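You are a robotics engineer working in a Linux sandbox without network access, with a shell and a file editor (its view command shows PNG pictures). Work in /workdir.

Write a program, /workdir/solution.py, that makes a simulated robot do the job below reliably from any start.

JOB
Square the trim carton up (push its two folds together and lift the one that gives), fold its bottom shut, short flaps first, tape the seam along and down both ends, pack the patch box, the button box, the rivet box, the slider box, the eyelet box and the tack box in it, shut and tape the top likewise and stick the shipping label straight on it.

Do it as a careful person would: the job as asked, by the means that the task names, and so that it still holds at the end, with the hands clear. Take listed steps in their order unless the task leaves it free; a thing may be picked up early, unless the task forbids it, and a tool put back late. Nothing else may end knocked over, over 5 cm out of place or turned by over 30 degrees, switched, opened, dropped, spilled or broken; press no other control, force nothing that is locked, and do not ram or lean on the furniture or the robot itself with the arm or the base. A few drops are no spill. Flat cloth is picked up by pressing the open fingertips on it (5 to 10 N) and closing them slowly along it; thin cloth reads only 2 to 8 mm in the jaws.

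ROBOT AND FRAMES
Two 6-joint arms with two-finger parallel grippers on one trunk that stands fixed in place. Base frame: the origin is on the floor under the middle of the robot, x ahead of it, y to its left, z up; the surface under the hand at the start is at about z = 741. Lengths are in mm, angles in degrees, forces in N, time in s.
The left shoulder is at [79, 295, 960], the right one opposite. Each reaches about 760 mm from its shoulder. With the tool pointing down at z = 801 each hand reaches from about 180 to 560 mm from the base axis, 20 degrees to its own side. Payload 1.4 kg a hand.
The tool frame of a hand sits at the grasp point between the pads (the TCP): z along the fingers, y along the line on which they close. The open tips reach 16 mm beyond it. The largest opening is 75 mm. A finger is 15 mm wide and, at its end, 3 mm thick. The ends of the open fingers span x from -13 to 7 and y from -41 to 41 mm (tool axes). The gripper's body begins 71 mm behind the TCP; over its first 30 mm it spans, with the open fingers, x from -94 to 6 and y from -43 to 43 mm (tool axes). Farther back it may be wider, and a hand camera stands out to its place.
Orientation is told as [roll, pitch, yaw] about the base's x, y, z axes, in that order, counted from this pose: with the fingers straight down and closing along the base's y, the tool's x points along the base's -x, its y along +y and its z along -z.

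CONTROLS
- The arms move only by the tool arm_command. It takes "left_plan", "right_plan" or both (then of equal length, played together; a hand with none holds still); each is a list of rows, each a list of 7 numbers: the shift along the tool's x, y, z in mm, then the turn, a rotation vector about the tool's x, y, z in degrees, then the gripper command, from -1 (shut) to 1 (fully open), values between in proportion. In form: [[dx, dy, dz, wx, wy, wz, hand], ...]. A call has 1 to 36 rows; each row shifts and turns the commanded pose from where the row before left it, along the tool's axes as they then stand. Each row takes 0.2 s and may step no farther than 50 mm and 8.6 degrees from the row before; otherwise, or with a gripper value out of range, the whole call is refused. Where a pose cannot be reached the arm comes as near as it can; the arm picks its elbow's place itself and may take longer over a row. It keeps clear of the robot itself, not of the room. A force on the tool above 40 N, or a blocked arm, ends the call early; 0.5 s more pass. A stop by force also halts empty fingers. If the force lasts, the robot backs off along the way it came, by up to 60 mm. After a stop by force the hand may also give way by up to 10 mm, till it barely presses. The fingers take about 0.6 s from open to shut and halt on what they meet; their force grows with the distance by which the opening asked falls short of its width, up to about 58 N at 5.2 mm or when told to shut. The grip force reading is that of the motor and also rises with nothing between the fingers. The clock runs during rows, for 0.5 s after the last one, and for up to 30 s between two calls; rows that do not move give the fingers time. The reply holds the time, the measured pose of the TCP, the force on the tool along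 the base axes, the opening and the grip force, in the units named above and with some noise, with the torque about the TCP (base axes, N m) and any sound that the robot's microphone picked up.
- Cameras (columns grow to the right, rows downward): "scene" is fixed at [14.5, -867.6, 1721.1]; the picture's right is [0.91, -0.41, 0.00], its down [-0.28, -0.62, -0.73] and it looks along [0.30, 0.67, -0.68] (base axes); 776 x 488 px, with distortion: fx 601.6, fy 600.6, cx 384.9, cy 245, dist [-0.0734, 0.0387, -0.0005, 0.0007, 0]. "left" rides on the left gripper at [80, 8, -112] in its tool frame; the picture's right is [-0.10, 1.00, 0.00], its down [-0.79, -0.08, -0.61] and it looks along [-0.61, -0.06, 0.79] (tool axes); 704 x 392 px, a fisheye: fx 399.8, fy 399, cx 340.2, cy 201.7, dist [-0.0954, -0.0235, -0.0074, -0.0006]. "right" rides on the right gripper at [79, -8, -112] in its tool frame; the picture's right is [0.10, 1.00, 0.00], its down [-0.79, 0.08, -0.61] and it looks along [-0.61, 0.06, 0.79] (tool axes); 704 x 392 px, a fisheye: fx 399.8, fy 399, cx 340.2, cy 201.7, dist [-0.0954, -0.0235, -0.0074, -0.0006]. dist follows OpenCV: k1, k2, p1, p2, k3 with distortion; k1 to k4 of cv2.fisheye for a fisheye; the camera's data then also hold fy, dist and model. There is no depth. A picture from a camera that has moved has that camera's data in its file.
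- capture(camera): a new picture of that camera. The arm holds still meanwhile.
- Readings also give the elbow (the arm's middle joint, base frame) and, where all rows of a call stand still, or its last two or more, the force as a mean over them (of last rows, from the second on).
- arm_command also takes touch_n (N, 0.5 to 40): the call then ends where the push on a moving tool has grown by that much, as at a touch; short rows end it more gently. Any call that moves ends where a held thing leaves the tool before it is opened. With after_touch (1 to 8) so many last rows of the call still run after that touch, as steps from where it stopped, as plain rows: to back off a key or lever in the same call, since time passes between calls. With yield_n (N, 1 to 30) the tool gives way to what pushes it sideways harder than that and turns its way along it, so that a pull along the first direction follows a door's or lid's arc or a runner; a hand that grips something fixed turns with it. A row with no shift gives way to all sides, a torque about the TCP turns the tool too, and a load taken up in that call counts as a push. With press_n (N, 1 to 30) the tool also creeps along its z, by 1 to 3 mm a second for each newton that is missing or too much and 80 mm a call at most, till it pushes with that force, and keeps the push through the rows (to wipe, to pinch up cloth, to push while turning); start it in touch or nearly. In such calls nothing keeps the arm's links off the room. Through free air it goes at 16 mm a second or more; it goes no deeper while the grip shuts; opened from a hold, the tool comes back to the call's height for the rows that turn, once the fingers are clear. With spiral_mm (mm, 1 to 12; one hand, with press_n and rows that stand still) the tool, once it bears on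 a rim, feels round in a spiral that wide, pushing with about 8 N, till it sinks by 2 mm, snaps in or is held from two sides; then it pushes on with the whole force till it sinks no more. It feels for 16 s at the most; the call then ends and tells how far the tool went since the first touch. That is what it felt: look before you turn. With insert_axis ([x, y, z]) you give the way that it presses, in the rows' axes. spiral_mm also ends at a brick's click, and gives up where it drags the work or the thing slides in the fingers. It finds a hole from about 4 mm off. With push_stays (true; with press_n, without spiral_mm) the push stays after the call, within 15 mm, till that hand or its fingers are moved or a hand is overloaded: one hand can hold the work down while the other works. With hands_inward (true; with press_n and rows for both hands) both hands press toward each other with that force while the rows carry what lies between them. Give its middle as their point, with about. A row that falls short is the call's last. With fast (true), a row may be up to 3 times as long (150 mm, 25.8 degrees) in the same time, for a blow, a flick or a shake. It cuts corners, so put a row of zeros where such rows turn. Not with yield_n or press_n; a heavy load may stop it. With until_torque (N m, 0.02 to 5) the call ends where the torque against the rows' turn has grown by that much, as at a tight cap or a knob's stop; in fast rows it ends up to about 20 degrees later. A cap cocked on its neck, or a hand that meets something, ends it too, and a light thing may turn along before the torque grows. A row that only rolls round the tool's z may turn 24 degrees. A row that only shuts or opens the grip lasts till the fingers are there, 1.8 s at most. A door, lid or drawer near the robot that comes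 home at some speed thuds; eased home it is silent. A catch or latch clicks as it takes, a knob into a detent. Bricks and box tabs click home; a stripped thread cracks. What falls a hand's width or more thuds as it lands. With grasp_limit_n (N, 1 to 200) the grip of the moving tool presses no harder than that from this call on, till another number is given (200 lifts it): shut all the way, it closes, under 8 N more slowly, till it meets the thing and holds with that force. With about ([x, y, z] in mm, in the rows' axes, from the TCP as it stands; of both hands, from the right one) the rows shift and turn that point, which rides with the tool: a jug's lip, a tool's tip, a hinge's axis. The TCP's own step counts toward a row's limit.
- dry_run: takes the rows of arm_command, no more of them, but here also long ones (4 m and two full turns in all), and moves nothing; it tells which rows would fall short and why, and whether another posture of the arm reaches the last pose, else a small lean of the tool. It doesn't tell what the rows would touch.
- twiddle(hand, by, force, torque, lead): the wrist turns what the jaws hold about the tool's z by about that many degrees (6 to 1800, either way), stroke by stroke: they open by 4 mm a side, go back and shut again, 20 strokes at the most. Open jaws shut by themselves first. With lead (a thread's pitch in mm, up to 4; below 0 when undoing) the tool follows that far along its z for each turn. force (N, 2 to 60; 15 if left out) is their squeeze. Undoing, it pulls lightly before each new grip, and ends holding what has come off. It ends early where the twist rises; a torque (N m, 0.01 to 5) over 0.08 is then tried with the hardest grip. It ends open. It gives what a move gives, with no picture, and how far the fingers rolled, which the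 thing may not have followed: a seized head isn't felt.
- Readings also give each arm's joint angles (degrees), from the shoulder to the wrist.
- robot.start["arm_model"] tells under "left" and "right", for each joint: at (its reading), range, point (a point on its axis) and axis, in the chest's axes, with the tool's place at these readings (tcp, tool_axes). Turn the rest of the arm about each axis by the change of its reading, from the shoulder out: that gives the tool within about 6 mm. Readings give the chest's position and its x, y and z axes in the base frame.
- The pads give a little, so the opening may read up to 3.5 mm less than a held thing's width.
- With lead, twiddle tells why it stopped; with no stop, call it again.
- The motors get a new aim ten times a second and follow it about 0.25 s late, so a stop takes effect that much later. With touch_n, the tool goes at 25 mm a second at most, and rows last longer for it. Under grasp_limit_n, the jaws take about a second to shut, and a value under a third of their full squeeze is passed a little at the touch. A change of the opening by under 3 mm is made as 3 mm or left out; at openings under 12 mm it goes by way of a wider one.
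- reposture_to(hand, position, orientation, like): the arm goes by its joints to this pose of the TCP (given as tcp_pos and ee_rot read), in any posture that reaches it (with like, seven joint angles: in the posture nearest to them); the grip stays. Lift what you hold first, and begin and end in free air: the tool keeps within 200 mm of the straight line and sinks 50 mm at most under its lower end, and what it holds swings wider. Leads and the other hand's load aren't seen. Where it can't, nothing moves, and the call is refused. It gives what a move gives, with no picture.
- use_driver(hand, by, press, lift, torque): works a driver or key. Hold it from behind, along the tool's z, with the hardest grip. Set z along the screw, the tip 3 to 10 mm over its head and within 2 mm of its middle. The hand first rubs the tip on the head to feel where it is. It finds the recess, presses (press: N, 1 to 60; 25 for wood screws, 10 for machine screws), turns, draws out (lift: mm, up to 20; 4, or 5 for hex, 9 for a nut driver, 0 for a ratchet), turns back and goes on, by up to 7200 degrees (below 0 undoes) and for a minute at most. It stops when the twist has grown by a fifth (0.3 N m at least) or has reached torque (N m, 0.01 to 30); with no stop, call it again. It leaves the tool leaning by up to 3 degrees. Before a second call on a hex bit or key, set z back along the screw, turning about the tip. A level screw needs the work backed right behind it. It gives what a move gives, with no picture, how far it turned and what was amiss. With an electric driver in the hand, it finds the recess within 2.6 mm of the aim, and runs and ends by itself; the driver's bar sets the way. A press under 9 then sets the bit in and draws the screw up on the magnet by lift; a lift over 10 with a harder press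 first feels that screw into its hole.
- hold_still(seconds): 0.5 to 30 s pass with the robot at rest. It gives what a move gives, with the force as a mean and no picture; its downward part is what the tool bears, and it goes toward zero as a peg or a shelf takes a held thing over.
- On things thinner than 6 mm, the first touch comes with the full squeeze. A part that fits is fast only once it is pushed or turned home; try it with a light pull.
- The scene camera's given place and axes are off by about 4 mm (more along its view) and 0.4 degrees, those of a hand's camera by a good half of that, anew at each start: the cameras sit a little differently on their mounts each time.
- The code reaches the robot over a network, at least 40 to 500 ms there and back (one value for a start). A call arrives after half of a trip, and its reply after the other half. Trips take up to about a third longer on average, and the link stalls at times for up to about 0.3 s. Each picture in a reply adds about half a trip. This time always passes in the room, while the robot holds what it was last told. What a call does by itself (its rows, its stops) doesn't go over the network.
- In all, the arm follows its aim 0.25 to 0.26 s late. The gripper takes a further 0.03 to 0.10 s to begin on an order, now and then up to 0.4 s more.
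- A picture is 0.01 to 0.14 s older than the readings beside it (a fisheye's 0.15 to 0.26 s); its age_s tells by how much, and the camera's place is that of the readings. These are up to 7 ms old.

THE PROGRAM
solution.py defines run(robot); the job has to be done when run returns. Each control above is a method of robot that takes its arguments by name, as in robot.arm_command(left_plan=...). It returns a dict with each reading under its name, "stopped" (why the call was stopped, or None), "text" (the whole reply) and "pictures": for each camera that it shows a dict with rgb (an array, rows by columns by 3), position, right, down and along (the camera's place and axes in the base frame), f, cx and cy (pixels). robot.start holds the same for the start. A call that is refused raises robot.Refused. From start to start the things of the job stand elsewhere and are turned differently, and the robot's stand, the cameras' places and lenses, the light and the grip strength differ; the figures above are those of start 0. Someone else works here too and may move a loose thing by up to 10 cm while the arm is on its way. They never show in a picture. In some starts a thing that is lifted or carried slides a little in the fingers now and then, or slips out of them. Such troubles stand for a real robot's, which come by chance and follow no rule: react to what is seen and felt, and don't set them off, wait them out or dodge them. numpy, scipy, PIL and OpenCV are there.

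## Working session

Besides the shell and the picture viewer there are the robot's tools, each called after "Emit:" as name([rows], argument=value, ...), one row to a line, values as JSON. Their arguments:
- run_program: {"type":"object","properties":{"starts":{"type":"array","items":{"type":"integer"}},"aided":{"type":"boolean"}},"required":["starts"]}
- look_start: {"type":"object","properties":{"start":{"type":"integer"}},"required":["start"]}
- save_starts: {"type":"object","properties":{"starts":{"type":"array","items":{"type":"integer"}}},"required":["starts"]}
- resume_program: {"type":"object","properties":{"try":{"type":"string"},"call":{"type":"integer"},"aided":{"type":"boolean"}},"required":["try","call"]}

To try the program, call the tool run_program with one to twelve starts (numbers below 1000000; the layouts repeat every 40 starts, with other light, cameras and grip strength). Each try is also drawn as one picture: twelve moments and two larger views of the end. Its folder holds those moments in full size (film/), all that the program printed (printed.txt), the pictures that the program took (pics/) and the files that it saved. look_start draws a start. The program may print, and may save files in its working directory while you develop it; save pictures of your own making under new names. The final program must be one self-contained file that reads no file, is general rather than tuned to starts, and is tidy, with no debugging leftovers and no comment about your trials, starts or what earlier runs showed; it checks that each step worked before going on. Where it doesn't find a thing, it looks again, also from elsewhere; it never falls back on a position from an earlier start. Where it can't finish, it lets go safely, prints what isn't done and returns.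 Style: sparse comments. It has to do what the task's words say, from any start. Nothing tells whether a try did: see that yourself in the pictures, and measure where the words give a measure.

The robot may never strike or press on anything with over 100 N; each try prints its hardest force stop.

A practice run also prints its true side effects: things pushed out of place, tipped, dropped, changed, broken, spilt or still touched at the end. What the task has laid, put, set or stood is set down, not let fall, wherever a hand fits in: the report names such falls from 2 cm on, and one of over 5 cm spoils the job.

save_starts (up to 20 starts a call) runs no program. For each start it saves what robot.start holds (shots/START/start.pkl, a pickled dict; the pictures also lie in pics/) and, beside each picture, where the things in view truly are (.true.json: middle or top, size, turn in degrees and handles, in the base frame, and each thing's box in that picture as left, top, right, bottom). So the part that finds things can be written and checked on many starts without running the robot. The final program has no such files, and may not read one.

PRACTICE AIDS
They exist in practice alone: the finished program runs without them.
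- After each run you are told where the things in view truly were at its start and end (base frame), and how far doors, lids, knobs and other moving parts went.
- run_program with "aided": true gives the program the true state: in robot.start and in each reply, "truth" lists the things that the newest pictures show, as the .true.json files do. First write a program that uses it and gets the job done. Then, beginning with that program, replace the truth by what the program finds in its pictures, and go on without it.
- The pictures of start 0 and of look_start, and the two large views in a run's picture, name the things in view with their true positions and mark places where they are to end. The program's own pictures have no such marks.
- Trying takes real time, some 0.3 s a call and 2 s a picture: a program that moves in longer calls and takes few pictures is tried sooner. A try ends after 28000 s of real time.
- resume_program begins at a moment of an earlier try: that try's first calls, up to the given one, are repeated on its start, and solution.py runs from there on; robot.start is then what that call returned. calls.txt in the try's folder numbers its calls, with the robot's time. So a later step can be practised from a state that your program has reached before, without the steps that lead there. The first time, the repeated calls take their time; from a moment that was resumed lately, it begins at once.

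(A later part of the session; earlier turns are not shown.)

Emit:
run_program(starts=[0,1,3,5,7,10,12,18], aided=true)

```text
start 0: the program ran to its end; ended at 386 s after 278 calls; force stops 0; side effects: none; picture: runs/059_start0/film.png
truly, at the start (base frame, mm): trim carton middle [466.0, -51.0, 743.0], turned -84.0 degrees; patch box middle [420.0, 376.0, 758.0], turned -73.0 degrees; trim carton inside top [422.0, -55.0, 829.0], turned -84.0 degrees; button box middle [430.0, 225.0, 757.0], turned -72.0 degrees; rivet box middle [296.0, 271.0, 755.0], turned 54.0 degrees; slider box middle [338.0, 183.0, 755.0], turned -52.0 degrees; eyelet box middle [531.0, 209.0, 754.0], turned -103.0 degrees; tack box middle [624.0, 232.0, 754.0], turned -42.0 degrees; shipping label middle [613.0, -339.0, 815.0], turned -113.0 degrees; trim carton left bottom flap middle [373.0, -25.0, 750.0], turned to 0.0 degrees (shut 90.0, open 0.0); trim carton front bottom flap middle [373.0, -60.0, 743.0], turned to 0.0 degrees (shut 90.0, open 0.0); trim carton left wall middle [463.0, -16.0, 750.0], turned to 2.0 degrees (shut 90.0, open 0.0); trim carton back bottom flap middle [391.0, -229.0, 753.0], turned to 0.0 degrees (shut 90.0, open 0.0); trim carton right bottom flap middle [398.0, -264.0, 746.0], turned to -0.0 degrees (shut 90.0, open 0.0); trim carton back wall middle [484.0, -219.0, 753.0], turned to 178.0 degrees (shut 90.0, open 0.0); trim carton left top flap middle [552.0, -6.0, 750.0], turned to 0.0 degrees (shut 90.0, open 0.0)
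truly, at the end (base frame, mm): trim carton middle [389.0, -47.0, 877.0], turned -41.0 degrees; patch box middle [358.0, 403.0, 758.0], turned -76.0 degrees; trim carton inside top [446.0, 19.0, 922.0], turned -41.0 degrees; button box middle [293.0, 503.0, 757.0], turned 120.0 degrees; rivet box middle [394.0, 481.0, 755.0], turned 121.0 degrees; slider box middle [514.0, 318.0, 755.0], turned -90.0 degrees; eyelet box middle [302.0, 386.0, 760.0], turned 120.0 degrees; tack box middle [624.0, 232.0, 754.0], turned -42.0 degrees; shipping label middle [613.0, -339.0, 815.0], turned -113.0 degrees; trim carton front bottom flap middle [392.0, -44.0, 971.0], turned to 5.4 degrees (shut 90.0, open 0.0); trim carton left bottom flap middle [388.0, 67.0, 923.0], turned to 91.4 degrees (shut 90.0, open 0.0); trim carton left wall middle [356.0, 96.0, 877.0], turned to 87.7 degrees (shut 90.0, open 0.0); trim carton back bottom flap middle [492.0, 62.0, 964.0], turned to 33.4 degrees (shut 90.0, open 0.0); trim carton right bottom flap middle [509.0, -33.0, 924.0], turned to 90.9 degrees (shut 90.0, open 0.0); trim carton left top flap middle [357.0, 96.0, 788.0], turned to 1.1 degrees (shut 90.0, open 0.0); trim carton back wall middle [507.0, 81.0, 877.0], turned to 92.3 degrees (shut 90.0, open 0.0)
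truly, parts that move: trim carton left bottom flap turns from 90 (shut) to 0 (open) degrees: 0 at the start, 0 to 171.6 on the way, 91.4 at the end; trim carton front bottom flap turns from 90 (shut) to 0 (open) degrees: 0 at the start, -3.1 to 18.1 on the way, 5.4 at the end; trim carton left wall turns from 90 (shut) to 0 (open) degrees: 2 at the start, 2 to 135 on the way, 87.7 at the end; trim carton back bottom flap turns from 90 (shut) to 0 (open) degrees: 0 at the start, -3.7 to 69.4 on the way, 33.4 at the end; trim carton right bottom flap turns from 90 (shut) to 0 (open) degrees: -0 at the start, -0 to 170.7 on the way, 90.9 at the end; trim carton back wall turns from 90 (shut) to 0 (open) degrees: 178 at the start, 45 to 178 on the way, 92.3 at the end; trim carton left top flap turns from 90 (shut) to 0 (open) degrees: 0 at the start, 0 to 1.2 on the way, 1.1 at the end; trim carton right wall turns from 90 (shut) to 0 (open) degrees: 2 at the start, 2 to 135 on the way, 87.7 at the end

start 1: the program ran to its end; ended at 348 s after 234 calls; force stops 0; side effects: none; picture: runs/059_start1/film.png
truly, at the start (base frame, mm): trim carton middle [342.0, -19.0, 743.0], turned -97.0 degrees; patch box middle [456.0, 438.0, 758.0], turned -52.0 degrees; trim carton inside top [298.0, -14.0, 829.0], turned -97.0 degrees; button box middle [512.0, 243.0, 757.0], turned -115.0 degrees; rivet box middle [247.0, 388.0, 755.0], turned -45.0 degrees; slider box middle [533.0, 341.0, 755.0], turned -175.0 degrees; eyelet box middle [378.0, 281.0, 754.0], turned -123.0 degrees; tack box middle [584.0, -9.0, 754.0], turned 135.0 degrees; shipping label middle [567.0, -272.0, 815.0], turned -91.0 degrees; trim carton front bottom flap middle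 [249.0, -8.0, 743.0], turned to 0.0 degrees (shut 90.0, open 0.0); trim carton left bottom flap middle [257.0, 26.0, 750.0], turned to 0.0 degrees (shut 90.0, open 0.0); trim carton back bottom flap middle [229.0, -177.0, 753.0], turned to 0.0 degrees (shut 90.0, open 0.0); trim carton left wall middle [347.0, 16.0, 750.0], turned to 2.0 degrees (shut 90.0, open 0.0); trim carton back wall middle [322.0, -188.0, 753.0], turned to 178.0 degrees (shut 90.0, open 0.0); trim carton front top flap middle [436.0, -30.0, 743.0], turned to 0.0 degrees (shut 90.0, open 0.0); trim carton left top flap middle [436.0, 5.0, 750.0], turned to 0.0 degrees (shut 90.0, open 0.0)
truly, at the end (base frame, mm): trim carton middle [351.0, -60.0, 877.0], turned -42.0 degrees; patch box middle [456.0, 438.0, 758.0], turned -52.0 degrees; trim carton inside top [409.0, 4.0, 922.0], turned -42.0 degrees; button box middle [372.0, 502.0, 757.0], turned 120.0 degrees; rivet box middle [247.0, 388.0, 755.0], turned -45.0 degrees; slider box middle [533.0, 341.0, 755.0], turned -175.0 degrees; eyelet box middle [432.0, 339.0, 754.0], turned 165.0 degrees; tack box middle [352.0, 401.0, 754.0], turned -90.0 degrees; shipping label middle [567.0, -272.0, 815.0], turned -91.0 degrees; trim carton front bottom flap middle [373.0, -36.0, 956.0], turned to 50.3 degrees (shut 90.0, open 0.0); trim carton left bottom flap middle [352.0, 54.0, 922.0], turned to 92.7 degrees (shut 90.0, open 0.0); trim carton left wall middle [321.0, 84.0, 877.0], turned to 87.7 degrees (shut 90.0, open 0.0); trim carton back bottom flap middle [450.0, 40.0, 956.0], turned to 49.1 degrees (shut 90.0, open 0.0); trim carton right bottom flap middle [471.0, -50.0, 923.0], turned to 92.0 degrees (shut 90.0, open 0.0); trim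 carton back wall middle [472.0, 64.0, 877.0], turned to 92.3 degrees (shut 90.0, open 0.0); trim carton left top flap middle [321.0, 83.0, 788.0], turned to 0.6 degrees (shut 90.0, open 0.0)
truly, parts that move: trim carton front bottom flap turns from 90 (shut) to 0 (open) degrees: 0 at the start, -1.2 to 90.4 on the way, 50.3 at the end; trim carton left bottom flap turns from 90 (shut) to 0 (open) degrees: 0 at the start, 0 to 172 on the way, 92.7 at the end; trim carton back bottom flap turns from 90 (shut) to 0 (open) degrees: 0 at the start, 0 to 90.3 on the way, 49.1 at the end; trim carton left wall turns from 90 (shut) to 0 (open) degrees: 2 at the start, 2 to 135 on the way, 87.7 at the end; trim carton back wall turns from 90 (shut) to 0 (open) degrees: 178 at the start, 45 to 178 on the way, 92.3 at the end; trim carton front top flap turns from 90 (shut) to 0 (open) degrees: 0 at the start, 0 to 2.1 on the way, 1.9 at the end; trim carton left top flap turns from 90 (shut) to 0 (open) degrees: 0 at the start, 0 to 0.6 on the way, 0.6 at the end; trim carton back top flap turns from 90 (shut) to 0 (open) degrees: 0 at the start, 0 to 0 on the way, 0 at the end

start 3: the program ran to its end; ended at 445 s after 245 calls; force stops 0; side effects: none; picture: runs/059_start3/film.png
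truly, at the start (base frame, mm): trim carton middle [462.0, -82.0, 743.0], turned -87.0 degrees; patch box middle [710.0, 221.0, 758.0], turned -60.0 degrees; trim carton inside top [417.0, -84.0, 829.0], turned -87.0 degrees; button box middle [416.0, 364.0, 757.0], turned 39.0 degrees; rivet box middle [369.0, 121.0, 755.0], turned -10.0 degrees; slider box middle [369.0, 206.0, 755.0], turned -163.0 degrees; eyelet box middle [551.0, 203.0, 754.0], turned 8.0 degrees; tack box middle [584.0, 285.0, 754.0], turned -96.0 degrees; shipping label middle [643.0, -463.0, 815.0], turned -63.0 degrees; trim carton front bottom flap middle [368.0, -87.0, 743.0], turned to 0.0 degrees (shut 90.0, open 0.0); trim carton left bottom flap middle [370.0, -52.0, 750.0], turned to 0.0 degrees (shut 90.0, open 0.0); trim carton back bottom flap middle [377.0, -257.0, 753.0], turned to 0.0 degrees (shut 90.0, open 0.0); trim carton left wall middle [460.0, -47.0, 750.0], turned to 2.0 degrees (shut 90.0, open 0.0); trim carton back wall middle [471.0, -252.0, 753.0], turned to 178.0 degrees (shut 90.0, open 0.0); trim carton left top flap middle [550.0, -42.0, 750.0], turned to 0.0 degrees (shut 90.0, open 0.0); trim carton front top flap middle [556.0, -77.0, 743.0], turned to 0.0 degrees (shut 90.0, open 0.0)
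truly, at the end (base frame, mm): trim carton middle [345.0, -125.0, 877.0], turned -41.0 degrees; patch box middle [710.0, 221.0, 758.0], turned -60.0 degrees; button box middle [416.0, 364.0, 757.0], turned 39.0 degrees; rivet box middle [330.0, 421.0, 755.0], turned -30.0 degrees; slider box middle [513.0, 402.0, 755.0], turned -75.0 degrees; eyelet box middle [493.0, 300.0, 754.0], turned 105.0 degrees; tack box middle [584.0, 285.0, 754.0], turned -96.0 degrees; shipping label middle [643.0, -463.0, 815.0], turned -63.0 degrees; trim carton front bottom flap middle [368.0, -100.0, 955.0], turned to 51.4 degrees (shut 90.0, open 0.0); trim carton left bottom flap middle [345.0, -11.0, 918.0], turned to 98.2 degrees (shut 90.0, open 0.0); trim carton left wall middle [314.0, 18.0, 877.0], turned to 87.7 degrees (shut 90.0, open 0.0); trim carton back bottom flap middle [443.0, -24.0, 956.0], turned to 49.8 degrees (shut 90.0, open 0.0); trim carton right bottom flap middle [466.0, -113.0, 918.0], turned to 98.3 degrees (shut 90.0, open 0.0); trim carton right wall middle [497.0, -143.0, 877.0], turned to 87.7 degrees (shut 90.0, open 0.0); trim carton front top flap middle [345.0, -125.0, 784.0], turned to -0.3 degrees (shut 90.0, open 0.0); trim carton back wall middle [465.0, 1.0, 877.0], turned to 92.3 degrees (shut 90.0, open 0.0)
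truly, parts that move: trim carton front bottom flap turns from 90 (shut) to 0 (open) degrees: 0 at the start, -0.5 to 90.5 on the way, 51.4 at the end; trim carton left bottom flap turns from 90 (shut) to 0 (open) degrees: 0 at the start, 0 to 171.7 on the way, 98.2 at the end; trim carton back bottom flap turns from 90 (shut) to 0 (open) degrees: 0 at the start, 0 to 90.5 on the way, 49.8 at the end; trim carton left wall turns from 90 (shut) to 0 (open) degrees: 2 at the start, 2 to 135 on the way, 87.7 at the end; trim carton back wall turns from 90 (shut) to 0 (open) degrees: 178 at the start, 45 to 178 on the way, 92.3 at the end; trim carton left top flap turns from 90 (shut) to 0 (open) degrees: 0 at the start, 0 to 1.1 on the way, 1 at the end; trim carton front top flap turns from 90 (shut) to 0 (open) degrees: 0 at the start, -0.3 to 1 on the way, -0.3 at the end; trim carton back top flap turns from 90 (shut) to 0 (open) degrees: 0 at the start, 0 to 0 on the way, 0 at the end

start 5: the program ran to its end; ended at 358 s after 235 calls; force stops 0; side effects: none; picture: runs/059_start5/film.png
truly, at the start (base frame, mm): trim carton middle [466.0, 71.0, 743.0], turned -88.0 degrees; patch box middle [614.0, 432.0, 758.0], turned -42.0 degrees; trim carton inside top [421.0, 69.0, 829.0], turned -88.0 degrees; button box middle [502.0, 502.0, 757.0], turned -113.0 degrees; rivet box middle [321.0, 325.0, 755.0], turned 88.0 degrees; slider box middle [412.0, 406.0, 755.0], turned 147.0 degrees; eyelet box middle [521.0, 358.0, 754.0], turned -137.0 degrees; tack box middle [708.0, 171.0, 754.0], turned 140.0 degrees; shipping label middle [582.0, -309.0, 815.0], turned -83.0 degrees; trim carton back bottom flap middle [378.0, -102.0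, 753.0], turned to 0.0 degrees (shut 90.0, open 0.0); trim carton front bottom flap middle [372.0, 68.0, 743.0], turned to 0.0 degrees (shut 90.0, open 0.0); trim carton left bottom flap middle [375.0, 103.0, 750.0], turned to 0.0 degrees (shut 90.0, open 0.0); trim carton back wall middle [472.0, -99.0, 753.0], turned to 178.0 degrees (shut 90.0, open 0.0); trim carton left wall middle [465.0, 106.0, 750.0], turned to 2.0 degrees (shut 90.0, open 0.0); trim carton back top flap middle [565.0, -96.0, 753.0], turned to 0.0 degrees (shut 90.0, open 0.0); trim carton front top flap middle [560.0, 74.0, 743.0], turned to 0.0 degrees (shut 90.0, open 0.0)
truly, at the end (base frame, mm): trim carton middle [388.0, -43.0, 877.0], turned -41.0 degrees; patch box middle [614.0, 432.0, 758.0], turned -42.0 degrees; trim carton inside top [445.0, 22.0, 922.0], turned -41.0 degrees; button box middle [502.0, 502.0, 757.0], turned -113.0 degrees; rivet box middle [321.0, 325.0, 755.0], turned 88.0 degrees; slider box middle [412.0, 406.0, 755.0], turned 147.0 degrees; eyelet box middle [521.0, 358.0, 754.0], turned -137.0 degrees; tack box middle [369.0, 503.0, 754.0], turned -150.0 degrees; shipping label middle [582.0, -309.0, 815.0], turned -83.0 degrees; trim carton front bottom flap middle [392.0, -39.0, 971.0], turned to 7.3 degrees (shut 90.0, open 0.0); trim carton left bottom flap middle [387.0, 71.0, 921.0], turned to 93.8 degrees (shut 90.0, open 0.0); trim carton left wall middle [356.0, 101.0, 877.0], turned to 87.7 degrees (shut 90.0, open 0.0); trim carton back bottom flap middle [490.0, 63.0, 962.0], turned to 38.3 degrees (shut 90.0, open 0.0); trim carton right bottom flap middle [508.0, -31.0, 922.0], turned to 92.9 degrees (shut 90.0, open 0.0); trim carton left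 top flap middle [357.0, 100.0, 788.0], turned to 1.3 degrees (shut 90.0, open 0.0); trim carton back wall middle [507.0, 83.0, 877.0], turned to 92.3 degrees (shut 90.0, open 0.0)
truly, parts that move: trim carton back bottom flap turns from 90 (shut) to 0 (open) degrees: 0 at the start, 0 to 75.8 on the way, 38.3 at the end; trim carton front bottom flap turns from 90 (shut) to 0 (open) degrees: 0 at the start, -0.4 to 19.9 on the way, 7.3 at the end; trim carton left bottom flap turns from 90 (shut) to 0 (open) degrees: 0 at the start, 0 to 171.6 on the way, 93.8 at the end; trim carton back wall turns from 90 (shut) to 0 (open) degrees: 178 at the start, 45 to 178 on the way, 92.3 at the end; trim carton left wall turns from 90 (shut) to 0 (open) degrees: 2 at the start, 2 to 135 on the way, 87.7 at the end; trim carton back top flap turns from 90 (shut) to 0 (open) degrees: 0 at the start, 0 to 0 on the way, 0 at the end; trim carton front top flap turns from 90 (shut) to 0 (open) degrees: 0 at the start, 0 to 1.4 on the way, 1.3 at the end; trim carton left top flap turns from 90 (shut) to 0 (open) degrees: 0 at the start, 0 to 1.5 on the way, 1.3 at the end

start 7: the program ran to its end; ended at 467 s after 277 calls; force stops 0; side effects: none; picture: runs/059_start7/film.png
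truly, at the start (base frame, mm): trim carton middle [406.0, -35.0, 743.0], turned -93.0 degrees; patch box middle [633.0, 15.0, 759.0], turned -124.0 degrees; trim carton inside top [361.0, -33.0, 829.0], turned -93.0 degrees; button box middle [359.0, 185.0, 757.0], turned 148.0 degrees; rivet box middle [633.0, 206.0, 755.0], turned -108.0 degrees; slider box middle [594.0, 301.0, 755.0], turned -48.0 degrees; eyelet box middle [635.0, -131.0, 754.0], turned 81.0 degrees; tack box middle [361.0, 346.0, 754.0], turned 72.0 degrees; shipping label middle [516.0, -414.0, 815.0], turned -85.0 degrees; trim carton front bottom flap middle [312.0, -30.0, 743.0], turned to 0.0 degrees (shut 90.0, open 0.0); trim carton left bottom flap middle [318.0, 5.0, 750.0], turned to 0.0 degrees (shut 90.0, open 0.0); trim carton left wall middle [408.0, 1.0, 750.0], turned to 2.0 degrees (shut 90.0, open 0.0); trim carton back bottom flap middle [305.0, -200.0, 753.0], turned to 0.0 degrees (shut 90.0, open 0.0); trim carton back wall middle [398.0, -204.0, 753.0], turned to 178.0 degrees (shut 90.0, open 0.0); trim carton right bottom flap middle [307.0, -235.0, 746.0], turned to -0.0 degrees (shut 90.0, open 0.0); trim carton right wall middle [397.0, -240.0, 746.0], turned to 2.0 degrees (shut 90.0, open 0.0)
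truly, at the end (base frame, mm): trim carton middle [387.0, -73.0, 877.0], turned -39.0 degrees; patch box middle [473.0, 360.0, 758.0], turned 104.0 degrees; trim carton inside top [441.0, -5.0, 922.0], turned -39.0 degrees; rivet box middle [310.0, 462.0, 755.0], turned 15.0 degrees; slider box middle [594.0, 301.0, 755.0], turned -48.0 degrees; eyelet box middle [513.0, 465.0, 754.0], turned -60.0 degrees; tack box middle [361.0, 346.0, 754.0], turned 72.0 degrees; shipping label middle [516.0, -414.0, 815.0], turned -85.0 degrees; trim carton front bottom flap middle [390.0, -68.0, 971.0], turned to 7.4 degrees (shut 90.0, open 0.0); trim carton left bottom flap middle [381.0, 41.0, 919.0], turned to 96.6 degrees (shut 90.0, open 0.0); trim carton left wall middle [349.0, 69.0, 877.0], turned to 87.7 degrees (shut 90.0, open 0.0); trim carton back bottom flap middle [486.0, 41.0, 965.0], turned to 32.0 degrees (shut 90.0, open 0.0); trim carton back wall middle [500.0, 59.0, 877.0], turned to 92.3 degrees (shut 90.0, open 0.0); trim carton left top flap middle [349.0, 69.0, 788.0], turned to 0.6 degrees (shut 90.0, open 0.0); trim carton right bottom flap middle [506.0, -55.0, 919.0], turned to 96.7 degrees (shut 90.0, open 0.0); trim carton front top flap middle [386.0, -73.0, 784.0], turned to -0.1 degrees (shut 90.0, open 0.0)
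truly, parts that move: trim carton front bottom flap turns from 90 (shut) to 0 (open) degrees: 0 at the start, -0.7 to 20.9 on the way, 7.4 at the end; trim carton left bottom flap turns from 90 (shut) to 0 (open) degrees: 0 at the start, 0 to 172 on the way, 96.6 at the end; trim carton left wall turns from 90 (shut) to 0 (open) degrees: 2 at the start, 2 to 135 on the way, 87.7 at the end; trim carton back bottom flap turns from 90 (shut) to 0 (open) degrees: 0 at the start, 0 to 59.2 on the way, 32 at the end; trim carton back wall turns from 90 (shut) to 0 (open) degrees: 178 at the start, 45 to 178 on the way, 92.3 at the end; trim carton right bottom flap turns from 90 (shut) to 0 (open) degrees: -0 at the start, -0 to 172 on the way, 96.7 at the end; trim carton right wall turns from 90 (shut) to 0 (open) degrees: 2 at the start, 2 to 135 on the way, 87.7 at the end; trim carton front top flap turns from 90 (shut) to 0 (open) degrees: 0 at the start, -0.1 to 1.3 on the way, -0.1 at the end

start 10: the program ran to its end; ended at 527 s after 355 calls; force stops 0; side effects: none; picture: runs/059_start10/film.png
truly, at the start (base frame, mm): trim carton middle [455.0, -32.0, 743.0], turned -99.0 degrees; patch box middle [311.0, 314.0, 758.0], turned -26.0 degrees; trim carton inside top [411.0, -25.0, 829.0], turned -99.0 degrees; button box middle [631.0, 198.0, 757.0], turned -42.0 degrees; rivet box middle [488.0, 338.0, 755.0], turned -135.0 degrees; slider box middle [515.0, 255.0, 755.0], turned 17.0 degrees; eyelet box middle [321.0, 188.0, 754.0], turned 6.0 degrees; tack box middle [406.0, 292.0, 754.0], turned -110.0 degrees; shipping label middle [529.0, -416.0, 815.0], turned -82.0 degrees; trim carton front bottom flap middle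 [362.0, -17.0, 743.0], turned to 0.0 degrees (shut 90.0, open 0.0); trim carton left bottom flap middle [372.0, 17.0, 750.0], turned to 0.0 degrees (shut 90.0, open 0.0); trim carton back bottom flap middle [336.0, -185.0, 753.0], turned to 0.0 degrees (shut 90.0, open 0.0); trim carton right bottom flap middle [335.0, -221.0, 746.0], turned to -0.0 degrees (shut 90.0, open 0.0); trim carton left wall middle [460.0, 3.0, 750.0], turned to 2.0 degrees (shut 90.0, open 0.0); trim carton back wall middle [429.0, -200.0, 753.0], turned to 178.0 degrees (shut 90.0, open 0.0); trim carton right wall middle [423.0, -235.0, 746.0], turned to 2.0 degrees (shut 90.0, open 0.0)
truly, at the end (base frame, mm): trim carton middle [344.0, -120.0, 877.0], turned -42.0 degrees; patch box middle [311.0, 314.0, 758.0], turned -26.0 degrees; button box middle [515.0, 438.0, 757.0], turned 120.0 degrees; rivet box middle [488.0, 338.0, 755.0], turned -135.0 degrees; slider box middle [291.0, 419.0, 755.0], turned 30.0 degrees; eyelet box middle [414.0, 420.0, 754.0], turned 14.0 degrees; tack box middle [353.0, 500.0, 754.0], turned 30.0 degrees; shipping label middle [529.0, -416.0, 815.0], turned -82.0 degrees; trim carton front bottom flap middle [365.0, -95.0, 956.0], turned to 49.5 degrees (shut 90.0, open 0.0); trim carton left bottom flap middle [344.0, -6.0, 920.0], turned to 95.3 degrees (shut 90.0, open 0.0); trim carton left wall middle [313.0, 24.0, 877.0], turned to 87.8 degrees (shut 90.0, open 0.0); trim carton back bottom flap middle [442.0, -19.0, 957.0], turned to 48.5 degrees (shut 90.0, open 0.0); trim carton right bottom flap middle [464.0, -108.0, 921.0], turned to 94.4 degrees (shut 90.0, open 0.0); trim carton right wall middle [495.0, -138.0, 877.0], turned to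 87.8 degrees (shut 90.0, open 0.0); trim carton front top flap middle [344.0, -120.0, 784.0], turned to 0.1 degrees (shut 90.0, open 0.0); trim carton back wall middle [464.0, 6.0, 877.0], turned to 92.2 degrees (shut 90.0, open 0.0)
truly, parts that move: trim carton front bottom flap turns from 90 (shut) to 0 (open) degrees: 0 at the start, -0.9 to 90.4 on the way, 49.5 at the end; trim carton left bottom flap turns from 90 (shut) to 0 (open) degrees: 0 at the start, 0 to 172 on the way, 95.3 at the end; trim carton back bottom flap turns from 90 (shut) to 0 (open) degrees: 0 at the start, 0 to 90.4 on the way, 48.5 at the end; trim carton right bottom flap turns from 90 (shut) to 0 (open) degrees: -0 at the start, -0.3 to 171.1 on the way, 94.4 at the end; trim carton left wall turns from 90 (shut) to 0 (open) degrees: 2 at the start, 2 to 135 on the way, 87.8 at the end; trim carton back wall turns from 90 (shut) to 0 (open) degrees: 178 at the start, 45 to 178 on the way, 92.2 at the end; trim carton right wall turns from 90 (shut) to 0 (open) degrees: 2 at the start, 2 to 135 on the way, 87.8 at the end; trim carton left top flap turns from 90 (shut) to 0 (open) degrees: 0 at the start, 0 to 0.8 on the way, 0.7 at the end

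start 12: the program ran to its end; ended at 493 s after 324 calls; force stops 0; side effects: none; picture: runs/059_start12/film.png
truly, at the start (base frame, mm): trim carton middle [459.0, -84.0, 743.0], turned -83.0 degrees; patch box middle [545.0, 222.0, 758.0], turned -107.0 degrees; trim carton inside top [415.0, -89.0, 829.0], turned -83.0 degrees; button box middle [434.0, 199.0, 757.0], turned 160.0 degrees; rivet box middle [348.0, 204.0, 755.0], turned 75.0 degrees; slider box middle [401.0, 287.0, 755.0], turned -178.0 degrees; eyelet box middle [615.0, -11.0, 755.0], turned 99.0 degrees; tack box middle [625.0, 65.0, 755.0], turned -139.0 degrees; shipping label middle [498.0, -456.0, 815.0], turned -94.0 degrees; trim carton front bottom flap middle [366.0, -95.0, 743.0], turned to 0.0 degrees (shut 90.0, open 0.0); trim carton left bottom flap middle [365.0, -60.0, 750.0], turned to 0.0 degrees (shut 90.0, open 0.0); trim carton back bottom flap middle [387.0, -264.0, 753.0], turned to 0.0 degrees (shut 90.0, open 0.0); trim carton left wall middle [455.0, -49.0, 750.0], turned to 2.0 degrees (shut 90.0, open 0.0); trim carton right bottom flap middle [395.0, -298.0, 746.0], turned to -0.0 degrees (shut 90.0, open 0.0); trim carton back wall middle [480.0, -252.0, 753.0], turned to 178.0 degrees (shut 90.0, open 0.0); trim carton right wall middle [484.0, -287.0, 746.0], turned to 2.0 degrees (shut 90.0, open 0.0)
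truly, at the end (base frame, mm): trim carton middle [381.0, -80.0, 877.0], turned -42.0 degrees; patch box middle [311.0, 377.0, 758.0], turned -88.0 degrees; trim carton inside top [438.0, -15.0, 922.0], turned -42.0 degrees; button box middle [511.0, 381.0, 757.0], turned 90.0 degrees; rivet box middle [409.0, 403.0, 755.0], turned -75.0 degrees; slider box middle [431.0, 303.0, 755.0], turned -90.0 degrees; eyelet box middle [558.0, 288.0, 754.0], turned -74.0 degrees; tack box middle [614.0, 382.0, 754.0], turned -44.0 degrees; shipping label middle [498.0, -456.0, 815.0], turned -94.0 degrees; trim carton front bottom flap middle [384.0, -76.0, 971.0], turned to 7.0 degrees (shut 90.0, open 0.0); trim carton left bottom flap middle [381.0, 34.0, 921.0], turned to 93.9 degrees (shut 90.0, open 0.0); trim carton left wall middle [350.0, 64.0, 877.0], turned to 87.7 degrees (shut 90.0, open 0.0); trim carton right bottom flap middle [501.0, -68.0, 921.0], turned to 94.2 degrees (shut 90.0, open 0.0); trim carton back bottom flap middle [484.0, 27.0, 963.0], turned to 36.0 degrees (shut 90.0, open 0.0); trim carton front top flap middle [380.0, -80.0, 784.0], turned to -1.2 degrees (shut 90.0, open 0.0); trim carton right wall middle [532.0, -98.0, 877.0], turned to 87.7 degrees (shut 90.0, open 0.0)
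truly, parts that move: trim carton front bottom flap turns from 90 (shut) to 0 (open) degrees: 0 at the start, -1.2 to 20 on the way, 7 at the end; trim carton left bottom flap turns from 90 (shut) to 0 (open) degrees: 0 at the start, 0 to 171.8 on the way, 93.9 at the end; trim carton back bottom flap turns from 90 (shut) to 0 (open) degrees: 0 at the start, -1.6 to 75.2 on the way, 36 at the end; trim carton left wall turns from 90 (shut) to 0 (open) degrees: 2 at the start, 2 to 135 on the way, 87.7 at the end; trim carton right bottom flap turns from 90 (shut) to 0 (open) degrees: -0 at the start, -0 to 171.8 on the way, 94.2 at the end; trim carton back wall turns from 90 (shut) to 0 (open) degrees: 178 at the start, 45 to 178 on the way, 92.3 at the end; trim carton right wall turns from 90 (shut) to 0 (open) degrees: 2 at the start, 2 to 135 on the way, 87.7 at the end; trim carton left top flap turns from 90 (shut) to 0 (open) degrees: 0 at the start, 0 to 2.2 on the way, 1.2 at the end

start 18: the program ran to its end; ended at 278 s after 172 calls; force stops 0; side effects: none; picture: runs/059_start18/film.png
truly, at the start (base frame, mm): trim carton middle [313.0, 43.0, 743.0], turned -87.0 degrees; patch box middle [592.0, 93.0, 758.0], turned -125.0 degrees; trim carton inside top [268.0, 41.0, 829.0], turned -87.0 degrees; button box middle [339.0, 318.0, 757.0], turned 113.0 degrees; rivet box middle [425.0, 262.0, 755.0], turned 68.0 degrees; slider box middle [246.0, 385.0, 755.0], turned -112.0 degrees; eyelet box middle [523.0, 315.0, 754.0], turned -140.0 degrees; tack box middle [605.0, 199.0, 754.0], turned 75.0 degrees; shipping label middle [516.0, -362.0, 815.0], turned -82.0 degrees; trim carton back bottom flap middle [227.0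, -132.0, 753.0], turned to 0.0 degrees (shut 90.0, open 0.0); trim carton back wall middle [321.0, -127.0, 753.0], turned to 178.0 degrees (shut 90.0, open 0.0); trim carton front bottom flap middle [219.0, 38.0, 743.0], turned to 0.0 degrees (shut 90.0, open 0.0); trim carton left bottom flap middle [221.0, 73.0, 750.0], turned to 0.0 degrees (shut 90.0, open 0.0); trim carton left wall middle [311.0, 78.0, 750.0], turned to 2.0 degrees (shut 90.0, open 0.0); trim carton back top flap middle [415.0, -123.0, 753.0], turned to 0.0 degrees (shut 90.0, open 0.0); trim carton front top flap middle [407.0, 47.0, 743.0], turned to 0.0 degrees (shut 90.0, open 0.0)
truly, at the end (base frame, mm): trim carton middle [290.0, -9.0, 877.0], turned -90.0 degrees; patch box middle [395.0, 482.0, 758.0], turned -84.0 degrees; trim carton inside top [376.0, -9.0, 922.0], turned -90.0 degrees; button box middle [339.0, 318.0, 757.0], turned 113.0 degrees; rivet box middle [433.0, 381.0, 755.0], turned 15.0 degrees; slider box middle [246.0, 385.0, 755.0], turned -112.0 degrees; eyelet box middle [523.0, 315.0, 754.0], turned -140.0 degrees; tack box middle [294.0, 522.0, 754.0], turned 60.0 degrees; red tape gun middle [379.0, -571.0, 769.0], turned 31.0 degrees; trim carton left bottom flap middle [376.0, 112.0, 967.0], turned to 0.0 degrees (shut 90.0, open 0.0); trim carton front bottom flap middle [290.0, -9.0, 971.0], turned to 0.3 degrees (shut 90.0, open 0.0); trim carton left wall middle [376.0, 112.0, 877.0], turned to 89.1 degrees (shut 90.0, open 0.0); trim carton back bottom flap middle [463.0, -11.0, 971.0], turned to 0.0 degrees (shut 90.0, open 0.0); trim carton left top flap middle [376.0, 111.0, 788.0], turned to 0.7 degrees (shut 90.0, open 0.0); trim carton back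 wall middle [463.0, -11.0, 877.0], turned to 90.9 degrees (shut 90.0, open 0.0); trim carton right bottom flap middle [377.0, -132.0, 967.0], turned to -0.0 degrees (shut 90.0, open 0.0)
truly, parts that move: trim carton back bottom flap turns from 90 (shut) to 0 (open) degrees: 0 at the start, 0 to 0 on the way, 0 at the end; trim carton back wall turns from 90 (shut) to 0 (open) degrees: 178 at the start, 45 to 178 on the way, 90.9 at the end; trim carton front bottom flap turns from 90 (shut) to 0 (open) degrees: 0 at the start, 0 to 0.3 on the way, 0.3 at the end; trim carton left bottom flap turns from 90 (shut) to 0 (open) degrees: 0 at the start, 0 to 0 on the way, 0 at the end; trim carton left wall turns from 90 (shut) to 0 (open) degrees: 2 at the start, 2 to 135 on the way, 89.1 at the end; trim carton back top flap turns from 90 (shut) to 0 (open) degrees: 0 at the start, 0 to 0 on the way, 0 at the end; trim carton front top flap turns from 90 (shut) to 0 (open) degrees: 0 at the start, 0 to 0 on the way, 0 at the end; trim carton left top flap turns from 90 (shut) to 0 (open) degrees: 0 at the start, 0 to 0.7 on the way, 0.7 at the end
```

```bash
cd /workdir && for s in 7 1; do echo "--- $s"; W=130 ./lg.sh 059 $s "== 5" "== 6" | sed 's/ up 0,0,100//; s/|.*$//' ; done; echo; W=200 ./lg.sh 059 18 "== 3" ; for s in 0 1 3 5 7 10 12 18; do echo "$s: $(W=200 ./lg.sh 059 $s "== 1" "== 2" | grep -E 'both|C ' | sed -E 's/.*both ([0-9]+).* sh ([0-9]+).*/\1:\2/; s/.*over.* sh ([0-9]+).*/o\1/; s/.*C ([0-9,-]+) yaw (-?[0-9]+).* sh ([0-9]+).*off (.*)/[\1 y\2 s\3 off \4]/' | tr '\n' ' ')"; done
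```

```text
--- 7
== 5 fold the short bottom flaps: call 235, t=412 (real 53)
   #246 C 401,-60,877 yaw 50 sh 88 fl 0,98,0,98
#249 fold 0 extra 0.5 1.6  >C 400,-62,877 yaw 50 sh 88 fl 0,98,0,98
#251 fold 7 extra 1.6 2.2  >C 401,-60,877 yaw 49 sh 88 fl 3,98,4,98
#253 fold 15 extra 3.2 3.8  >C 402,-59,877 yaw 49 sh 88 fl 8,98,9,98
#255 fold 22 extra 5.5 5.4  >C 402,-58,877 yaw 49 sh 88 fl 13,98,14,98
#257 fold 30 extra 6.8 7.1  >C 404,-56,877 yaw 49 sh 88 fl 25,97,18,97
#259 fold 37 extra 7.4 8.6  >C 407,-52,877 yaw 49 sh 88 fl 42,97,21,97
#261 fold 45 extra 6.8 7.8  >C 414,-44,877 yaw 47 sh 88 fl 59,97,16,97
#263 fold 52 extra 4.6 5.0  >C 425,-31,877 yaw 48 sh 88 fl 47,97,8,97
#265 fold 60 extra 2.8 2.8  >C 431,-26,877 yaw 49 sh 88 fl 47,97,8,97
#267 fold 67 extra 1.7 2.4  >C 436,-20,877 yaw 49 sh 88 fl 40,97,8,97
#269 fold 75 extra 1.8 2.1  >C 439,-19,877 yaw 51 sh 88 fl 43,97,8,97
#271 fold 82 extra 2.0 1.8  >C 440,-18,877 yaw 51 sh 88 fl 46,97,8,97
#273 fold 90 extra 2.2 3.8  >C 442,-16,877 yaw 51 sh 88 fl 52,97,8,97
   #277 C 444,-7,877 yaw 51 sh 88 fl 32,97,7,97
== 6 fold the long bottom flaps: call 277, t=466 (real 73)
--- 1
== 5 fold the short bottom flaps: call 192, t=299 (real 49)
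   #203 C 404,-7,877 yaw 50 sh 88 fl 0,95,0,95
#206 fold 0 extra 0.2 1.2  >C 403,-8,877 yaw 50 sh 88 fl 0,95,0,95
#208 fold 7 extra 1.2 1.2  >C 404,-7,877 yaw 49 sh 88 fl 3,95,4,95
#210 fold 15 extra 2.9 2.9  >C 405,-7,877 yaw 49 sh 88 fl 7,95,8,95
#212 fold 22 extra 5.1 5.2  >C 405,-6,877 yaw 49 sh 88 fl 13,95,14,95
#214 fold 30 extra 6.2 6.5  >C 406,-5,877 yaw 49 sh 88 fl 25,95,20,95
#216 fold 37 extra 6.6 8.1  >C 409,-2,877 yaw 49 sh 88 fl 39,95,23,95
#218 fold 45 extra 6.6 10.1  >C 413,3,877 yaw 49 sh 88 fl 52,95,24,94
#220 fold 52 extra 6.6 11.3  >C 414,5,877 yaw 49 sh 88 fl 60,94,35,93
#222 fold 60 extra 6.4 10.8  >C 413,4,877 yaw 49 sh 88 fl 68,94,55,93
#224 fold 67 extra 5.5 11.0  >C 412,2,877 yaw 49 sh 88 fl 76,94,68,92
#226 fold 75 extra 5.3 10.4  >C 411,1,877 yaw 49 sh 88 fl 81,94,86,92
#228 fold 82 extra 5.3 12.0  >C 411,1,877 yaw 49 sh 88 fl 88,94,90,92
#230 fold 90 extra 6.3 13.0  >C 412,2,877 yaw 49 sh 88 fl 90,94,90,92
   #234 C 411,2,877 yaw 48 sh 88 fl 49,93,50,92
== 6 fold the long bottom flaps: call 234, t=348 (real 73)

== 3 stand it bottom up: call 163, t=262 (real 48)
#163 regrip at [ 354.7 -575.3  769. ] 45
   gun 403,-533,769 -4.0 0 0,0,0
#170 gun w 21.8
  STOP #171 stopped in row 11 (right hand): the held thing left the tool; the commanded pose is now the measured one
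FAILED #171 Lost('a held thing slipped out of the fingers') ready_gun:1138>put_gun:1109>travel:485>play:384
0: 0:2 5:2 8:2 12:2 16:2 20:2 24:16 28:18 32:20 36:23 14:18 13:28 9:40 6:56 5:73 4:94 3:107 3:116 [401,-29,807 y3 s47 off 0,0,-8 1] 0:47 8:57 6:61 5:64 4:81 3:102 3:109 o135 [394,19,830 y4 s87 off -3,-21,0 1] 
1: 0:2 5:2 8:2 12:4 16:13 20:14 24:14 28:15 32:15 36:16 14:15 13:25 9:38 6:52 5:69 4:87 3:105 3:119 [348,-55,811 y-8 s51 off 9,-3,-4 -1] 0:51 8:58 6:69 5:79 4:94 3:101 3:109 o135 [348,-7,830 y-6 s88 off -8,-20,-1 1] 
3: 0:2 5:2 8:2 12:2 16:2 20:13 24:16 28:18 32:19 36:22 14:18 13:27 9:40 6:56 5:72 4:94 3:106 3:117 [405,-45,812 y1 s53 off 0,3,-2 -0] 0:53 7:60 6:67 4:81 4:98 3:103 3:110 o135 [399,8,830 y2 s90 off -5,-15,0 1] 
5: 0:2 5:2 8:2 12:2 16:2 20:14 24:16 28:18 32:20 36:23 14:18 13:27 9:41 6:55 5:74 4:94 3:107 3:117 [395,-35,810 y1 s50 off 2,0,-5 0] 0:50 8:57 6:63 5:67 4:91 3:101 3:109 o135 [388,20,830 y2 s89 off -6,-18,-1 1] 
7: 0:2 5:2 8:2 12:2 16:2 20:13 24:15 28:15 32:16 36:18 14:16 13:25 9:39 6:53 5:72 4:95 3:108 3:117 [405,-52,811 y-3 s51 off 0,3,-3 0] 0:51 8:59 6:65 5:80 4:96 3:102 3:109 o135 [403,1,830 y1 s90 off -6,-15,0 3] 
10: #115 drag 0.1 lag [ 0.2 -1.2 -0. ] [ 0.1  0.9 -0. ]  >C 411,-110,748 yaw 2 up 1,-100,2 sh 2 #117 drag 0.3 lag [ 0.4 -2.3 -0. ] [-0.   1.7 -0. ]  >C 411,-110,748 yaw 2 up 1,-100,2 sh 2 #119 drag 0.6 lag [ 0.5 -3.2 -0. ] [-0.2  2.4 -0. ]  >C 411,-110,748 yaw 2 up 1,-100,2 sh 2 #121 drag 0.8 lag [ 0.6 -4.2 -0. ] [-0.6  3.1 -0. ]  >C 411,-110,748 yaw 2 up 1,-100,2 sh 2 #123 drag 0.9 lag [ 0.6 -5.1 -0. ] [-1.   3.8 -0. ]  >C 411,-110,748 yaw 2 up 1,-100,2 sh 2 #125 drag 1.0 lag [ 0.6 -5.6 -0. ] [-1.6  4.5 -0. ]  >C 412,-110,748 yaw 2 up 1,-100,2 sh 2 #127 drag 1.0 lag [ 0.5 -5.2 -0. ] [-2.1  5.1 -0. ]  >C 412,-111,748 yaw 1 up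 1,-100,2 sh 2 [410,-111,748 y1 s2 off 10,-1,1 1] 0:2 5:2 8:2 12:2 16:2 20:2 24:15 28:16 32:17 36:2 14:2 13:2 9:2 6:2 5:2 4:2 3:2 3:2 [408,-87,748 y-0 s2 off -2,-32,-67 -1] #176 drag 0.1 lag [ 0.2 -1.5 -0. ] [ 0.  -0.4 -0. ]  >C 408,-88,748 yaw -0 up 1,-100,2 sh 2 #178 drag 0.3 lag [ 0.3 -3.4 -0. ] [-0.  -1.2 -0. ]  >C 408,-88,748 yaw -0 up 1,-100,2 sh 2 #180 drag 0.6 lag [ 0.3 -4.2 -0. ] [-0.1 -1.8 -0. ]  >C 408,-94,748 yaw -0 up 1,-100,2 sh 2 #182 drag 0.8 lag [ 0.4 -4.5 -0. ] [-0.2 -2.4 -0. ]  >C 407,-98,748 yaw -0 up 1,-100,2 sh 2 #184 drag 0.9 lag [ 0.4 -4.2 -0. ] [-0.4 -2.8 -0. ]  >C 407,-102,748 yaw -1 up 1,-100,2 sh 2 #186 drag 1.0 lag [ 0.2 -4.  -0. ] [-0.5 -3.5 -0. ]  >C 407,-103,748 yaw -1 up 1,-100,2 sh 2 #188 drag 1.0 lag [ 0.1 -3.7 -0. ] [-0.7 -4.1 -0. ]  >C 407,-104,748 yaw -1 up 1,-100,2 sh 2 [405,-105,748 y-1 s2 off 5,5,1 -1] 0:2 5:3 8:14 12:15 16:16 20:17 24:18 28:20 32:23 36:58 14:57 13:63 9:64 6:69 5:81 4:95 3:106 3:114 [386,-147,808 y-2 s48 off -18,-7,-7 -1] 0:48 8:59 6:63 5:73 4:92 3:102 3:112 o135 [384,-92,830 y-1 s87 off -4,-10,-1 1] 
12: #143 drag 0.1 lag [ 0.1 -1.1 -0. ] [ 0.  1. -0.]  >C 372,-102,748 yaw 4 up 1,-100,2 sh 2 #145 drag 0.3 lag [ 0.4 -1.7 -0. ] [ 0.   2.1 -0. ]  >C 372,-102,748 yaw 4 up 1,-100,2 sh 2 #147 drag 0.6 lag [ 0.7 -2.1 -0. ] [-0.   3.3 -0. ]  >C 372,-102,748 yaw 4 up 1,-100,2 sh 2 #149 drag 0.8 lag [ 1.1 -2.3 -0. ] [-0.2  4.7 -0. ]  >C 372,-101,748 yaw 4 up 1,-100,2 sh 2 #151 drag 0.9 lag [ 1.4 -2.4 -0. ] [-0.3  5.9 -0. ]  >C 373,-101,748 yaw 3 up 1,-100,2 sh 2 #153 drag 1.0 lag [ 1.7 -2.7 -0. ] [-0.4  7.  -0. ]  >C 373,-100,748 yaw 2 up 1,-100,2 sh 2 #155 drag 1.0 lag [ 2.  -2.9 -0. ] [-0.5  7.  -0. ]  >C 374,-99,748 yaw 1 up 1,-100,2 sh 2 [374,-99,748 y1 s2 off 4,-4,1 1] 0:2 5:2 8:2 12:2 16:2 20:13 24:15 28:16 32:17 36:19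 14:16 13:26 9:39 6:55 5:73 4:95 3:108 3:117 [373,-44,809 y2 s49 off 1,0,-6 0] 0:49 8:57 6:61 5:64 4:76 3:102 3:109 o135 [367,4,830 y3 s88 off -5,-19,0 2] 
18: 0:2 5:2 8:2 12:2 16:2 20:2 24:16 28:17 32:18 36:19 14:17 13:27 9:40 6:54 5:72 4:94 3:106 3:116 [330,-50,808 y0 s48 off 4,-2,-6 -0] 0:48 8:56 6:62 5:64 4:88 3:101 3:109 o135 [325,2,830 y0 s88 off -5,-20,0 0] 
```

```bash
cd /workdir && python3 - <<'EOF'
import re,math
for s in (0,1,3,5,7,10,12,18):
    out=[];mx=0
    for l in open('runs/059_start%d/log.txt'%s):
        m=re.search(r'both (\d+) \| l u(-?\d+) h(-?\d+) F (-?\d+),(-?\d+) \| r u(-?\d+) h(-?\d+) F (-?\d+),(-?\d+) .* up (-?\d+).* sh (\d+)',l)
        if m:
            v=list(map(int,m.groups()))
            if v[10]<30 and v[0]>=8 and v[0]%4==0: out.append('%d:%.0f/h%d%s'%(v[0],math.hypot(v[5]-v[1],v[6]-v[2]),v[6],'*' if v[10]>8 else ''))
            elif v[10]>45: mx=max(mx,math.hypot(v[7],v[8]))
    print(s,' '.join(out),'maxF',round(mx))
EOF
W=110 ./lg.sh 059 12 "== 1" "== 2" | tail -12;  W=110 ./lg.sh 059 10 "flat carton" "== 1" | tail -14
```

```text
0 8:411/h34 12:413/h35 16:417/h36 20:419/h37 24:418/h42* 28:421/h47* 32:421/h53* 36:423/h60* maxF 10
1 8:411/h37 12:412/h38 16:411/h39* 20:413/h40* 24:414/h40* 28:415/h44* 32:416/h45* 36:418/h47* maxF 8
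3 8:413/h34 12:415/h34 16:419/h36 20:420/h37* 24:421/h41* 28:423/h47* 32:425/h51* 36:426/h58* maxF 6
5 8:412/h35 12:415/h35 16:418/h35 20:420/h35* 24:420/h41* 28:421/h46* 32:423/h50* 36:424/h58* maxF 9
7 8:414/h32 12:416/h34 16:420/h34 20:422/h36* 24:424/h40* 28:426/h42* 32:429/h45* 36:431/h52* maxF 7
10 8:417/h31 12:420/h33 16:424/h34 20:426/h35 24:429/h40* 28:432/h43* 32:434/h46* 36:406/h47 8:412/h35* 12:414/h36* 16:419/h39* 20:422/h42* 24:425/h46* 28:427/h52* 32:429/h61* maxF 8
12 8:415/h34 12:418/h35 16:420/h37 20:422/h39* 24:422/h40* 28:425/h42* 32:427/h47* 36:429/h51* maxF 15
18 8:410/h35 12:412/h36 16:413/h37 20:415/h40 24:413/h43* 28:414/h45* 32:415/h47* 36:418/h50* maxF 11
#196 both 3 | l u-246 h-1 F 1,-3 | r u-65 h148 F 0,-1  >C 371,48,823 yaw 1 up 1,-100,0 sh 117 fl 0,0,0,0|0,2,0
   #200 C 373,-44,809 yaw 2 up 0,-100,0 sh 49  off 1,0,-6 0
#203 both 0 | l u-261 h-2 F 0,-1 | r u125 h110 F 0,-2  >C 373,-44,809 yaw 2 up 1,-100,0 sh 49
#205 both 8 | l u-242 h-2 F 3,-1 | r u75 h112 F -1,-2  >C 371,-18,816 yaw 2 up 0,-100,0 sh 57
#207 both 6 | l u-248 h-2 F 4,-3 | r u56 h130 F -2,-2  >C 371,-9,825 yaw 2 up -4,-100,0 sh 61
#209 both 5 | l u-246 h-2 F 2,-3 | r u46 h150 F -6,-8  >C 370,-1,835 yaw 2 up -10,-100,0 sh 64
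#211 both 4 | l u-246 h-2 F 2,-3 | r u14 h167 F -7,-13  >C 369,20,846 yaw 2 up -13,-99,0 sh 76 fl 0,0,0,0|0,1,
#213 both 3 | l u-246 h-2 F 1,-3 | r u-32 h145 F -1,-1  >C 368,46,831 yaw 3 up -2,-100,-2 sh 102 fl 0,0,0,0|0,
#215 both 3 | l u-247 h-2 F 1,-3 | r u-49 h139 F -1,-1  >C 368,56,827 yaw 3 up -1,-100,-2 sh 109 fl 0,0,0,0|0,
#218 over | l u-363 h67 F -1,0 | r u-77 h99 F -1,-12  >C 363,68,805 yaw 3 up -1,-100,0 sh 135 fl 0,0,0,0|0,1,0
   #223 C 367,4,830 yaw 3 up 0,-100,0 sh 88  off -5,-19,0 2
== 2 square the carton up: call 223, t=348 (real 163)
#329 fold 7 extra 1.0 0.4  >C 401,-59,877 yaw 49 up 0,0,100 sh 88 fl 3,95,4,94|0,1,1,0
#331 fold 15 extra 2.5 3.1  >C 401,-59,877 yaw 49 up 0,0,100 sh 88 fl 7,95,8,94|0,1,1,0
#333 fold 22 extra 4.8 5.3  >C 403,-58,877 yaw 48 up 0,0,100 sh 88 fl 13,95,14,94|0,1,1,0
#335 fold 30 extra 6.1 6.8  >C 403,-58,877 yaw 48 up 0,0,100 sh 88 fl 24,95,22,94|0,1,1,0
#337 fold 37 extra 6.3 7.3  >C 403,-58,877 yaw 48 up 0,0,100 sh 88 fl 37,95,32,94|0,1,1,0
#339 fold 45 extra 6.1 7.3  >C 403,-58,877 yaw 48 up 0,0,100 sh 88 fl 46,95,43,94|0,1,1,0
#341 fold 52 extra 6.0 7.5  >C 403,-58,877 yaw 48 up 0,0,100 sh 88 fl 54,95,50,94|0,1,1,0
#343 fold 60 extra 5.8 7.9  >C 403,-58,877 yaw 48 up 0,0,100 sh 88 fl 63,95,61,94|0,1,0,0
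#345 fold 67 extra 5.8 7.6  >C 403,-58,877 yaw 48 up 0,0,100 sh 88 fl 71,95,71,94|0,1,0,0
#347 fold 75 extra 5.7 6.9  >C 403,-58,877 yaw 48 up 0,0,100 sh 88 fl 79,95,81,94|0,1,0,0
#349 fold 82 extra 5.6 6.5  >C 403,-58,877 yaw 48 up 0,0,100 sh 88 fl 87,95,90,94|0,1,1,0
#351 fold 90 extra 6.5 9.1  >C 403,-57,877 yaw 48 up 0,0,100 sh 88 fl 90,95,90,94|0,1,0,0
   #355 C 404,-57,877 yaw 48 up 0,0,100 sh 88 fl 48,95,50,94|0,1,0,0  off 2,3,0 -2
== 6 fold the long bottom flaps: call 355, t=526 (real 79)
```

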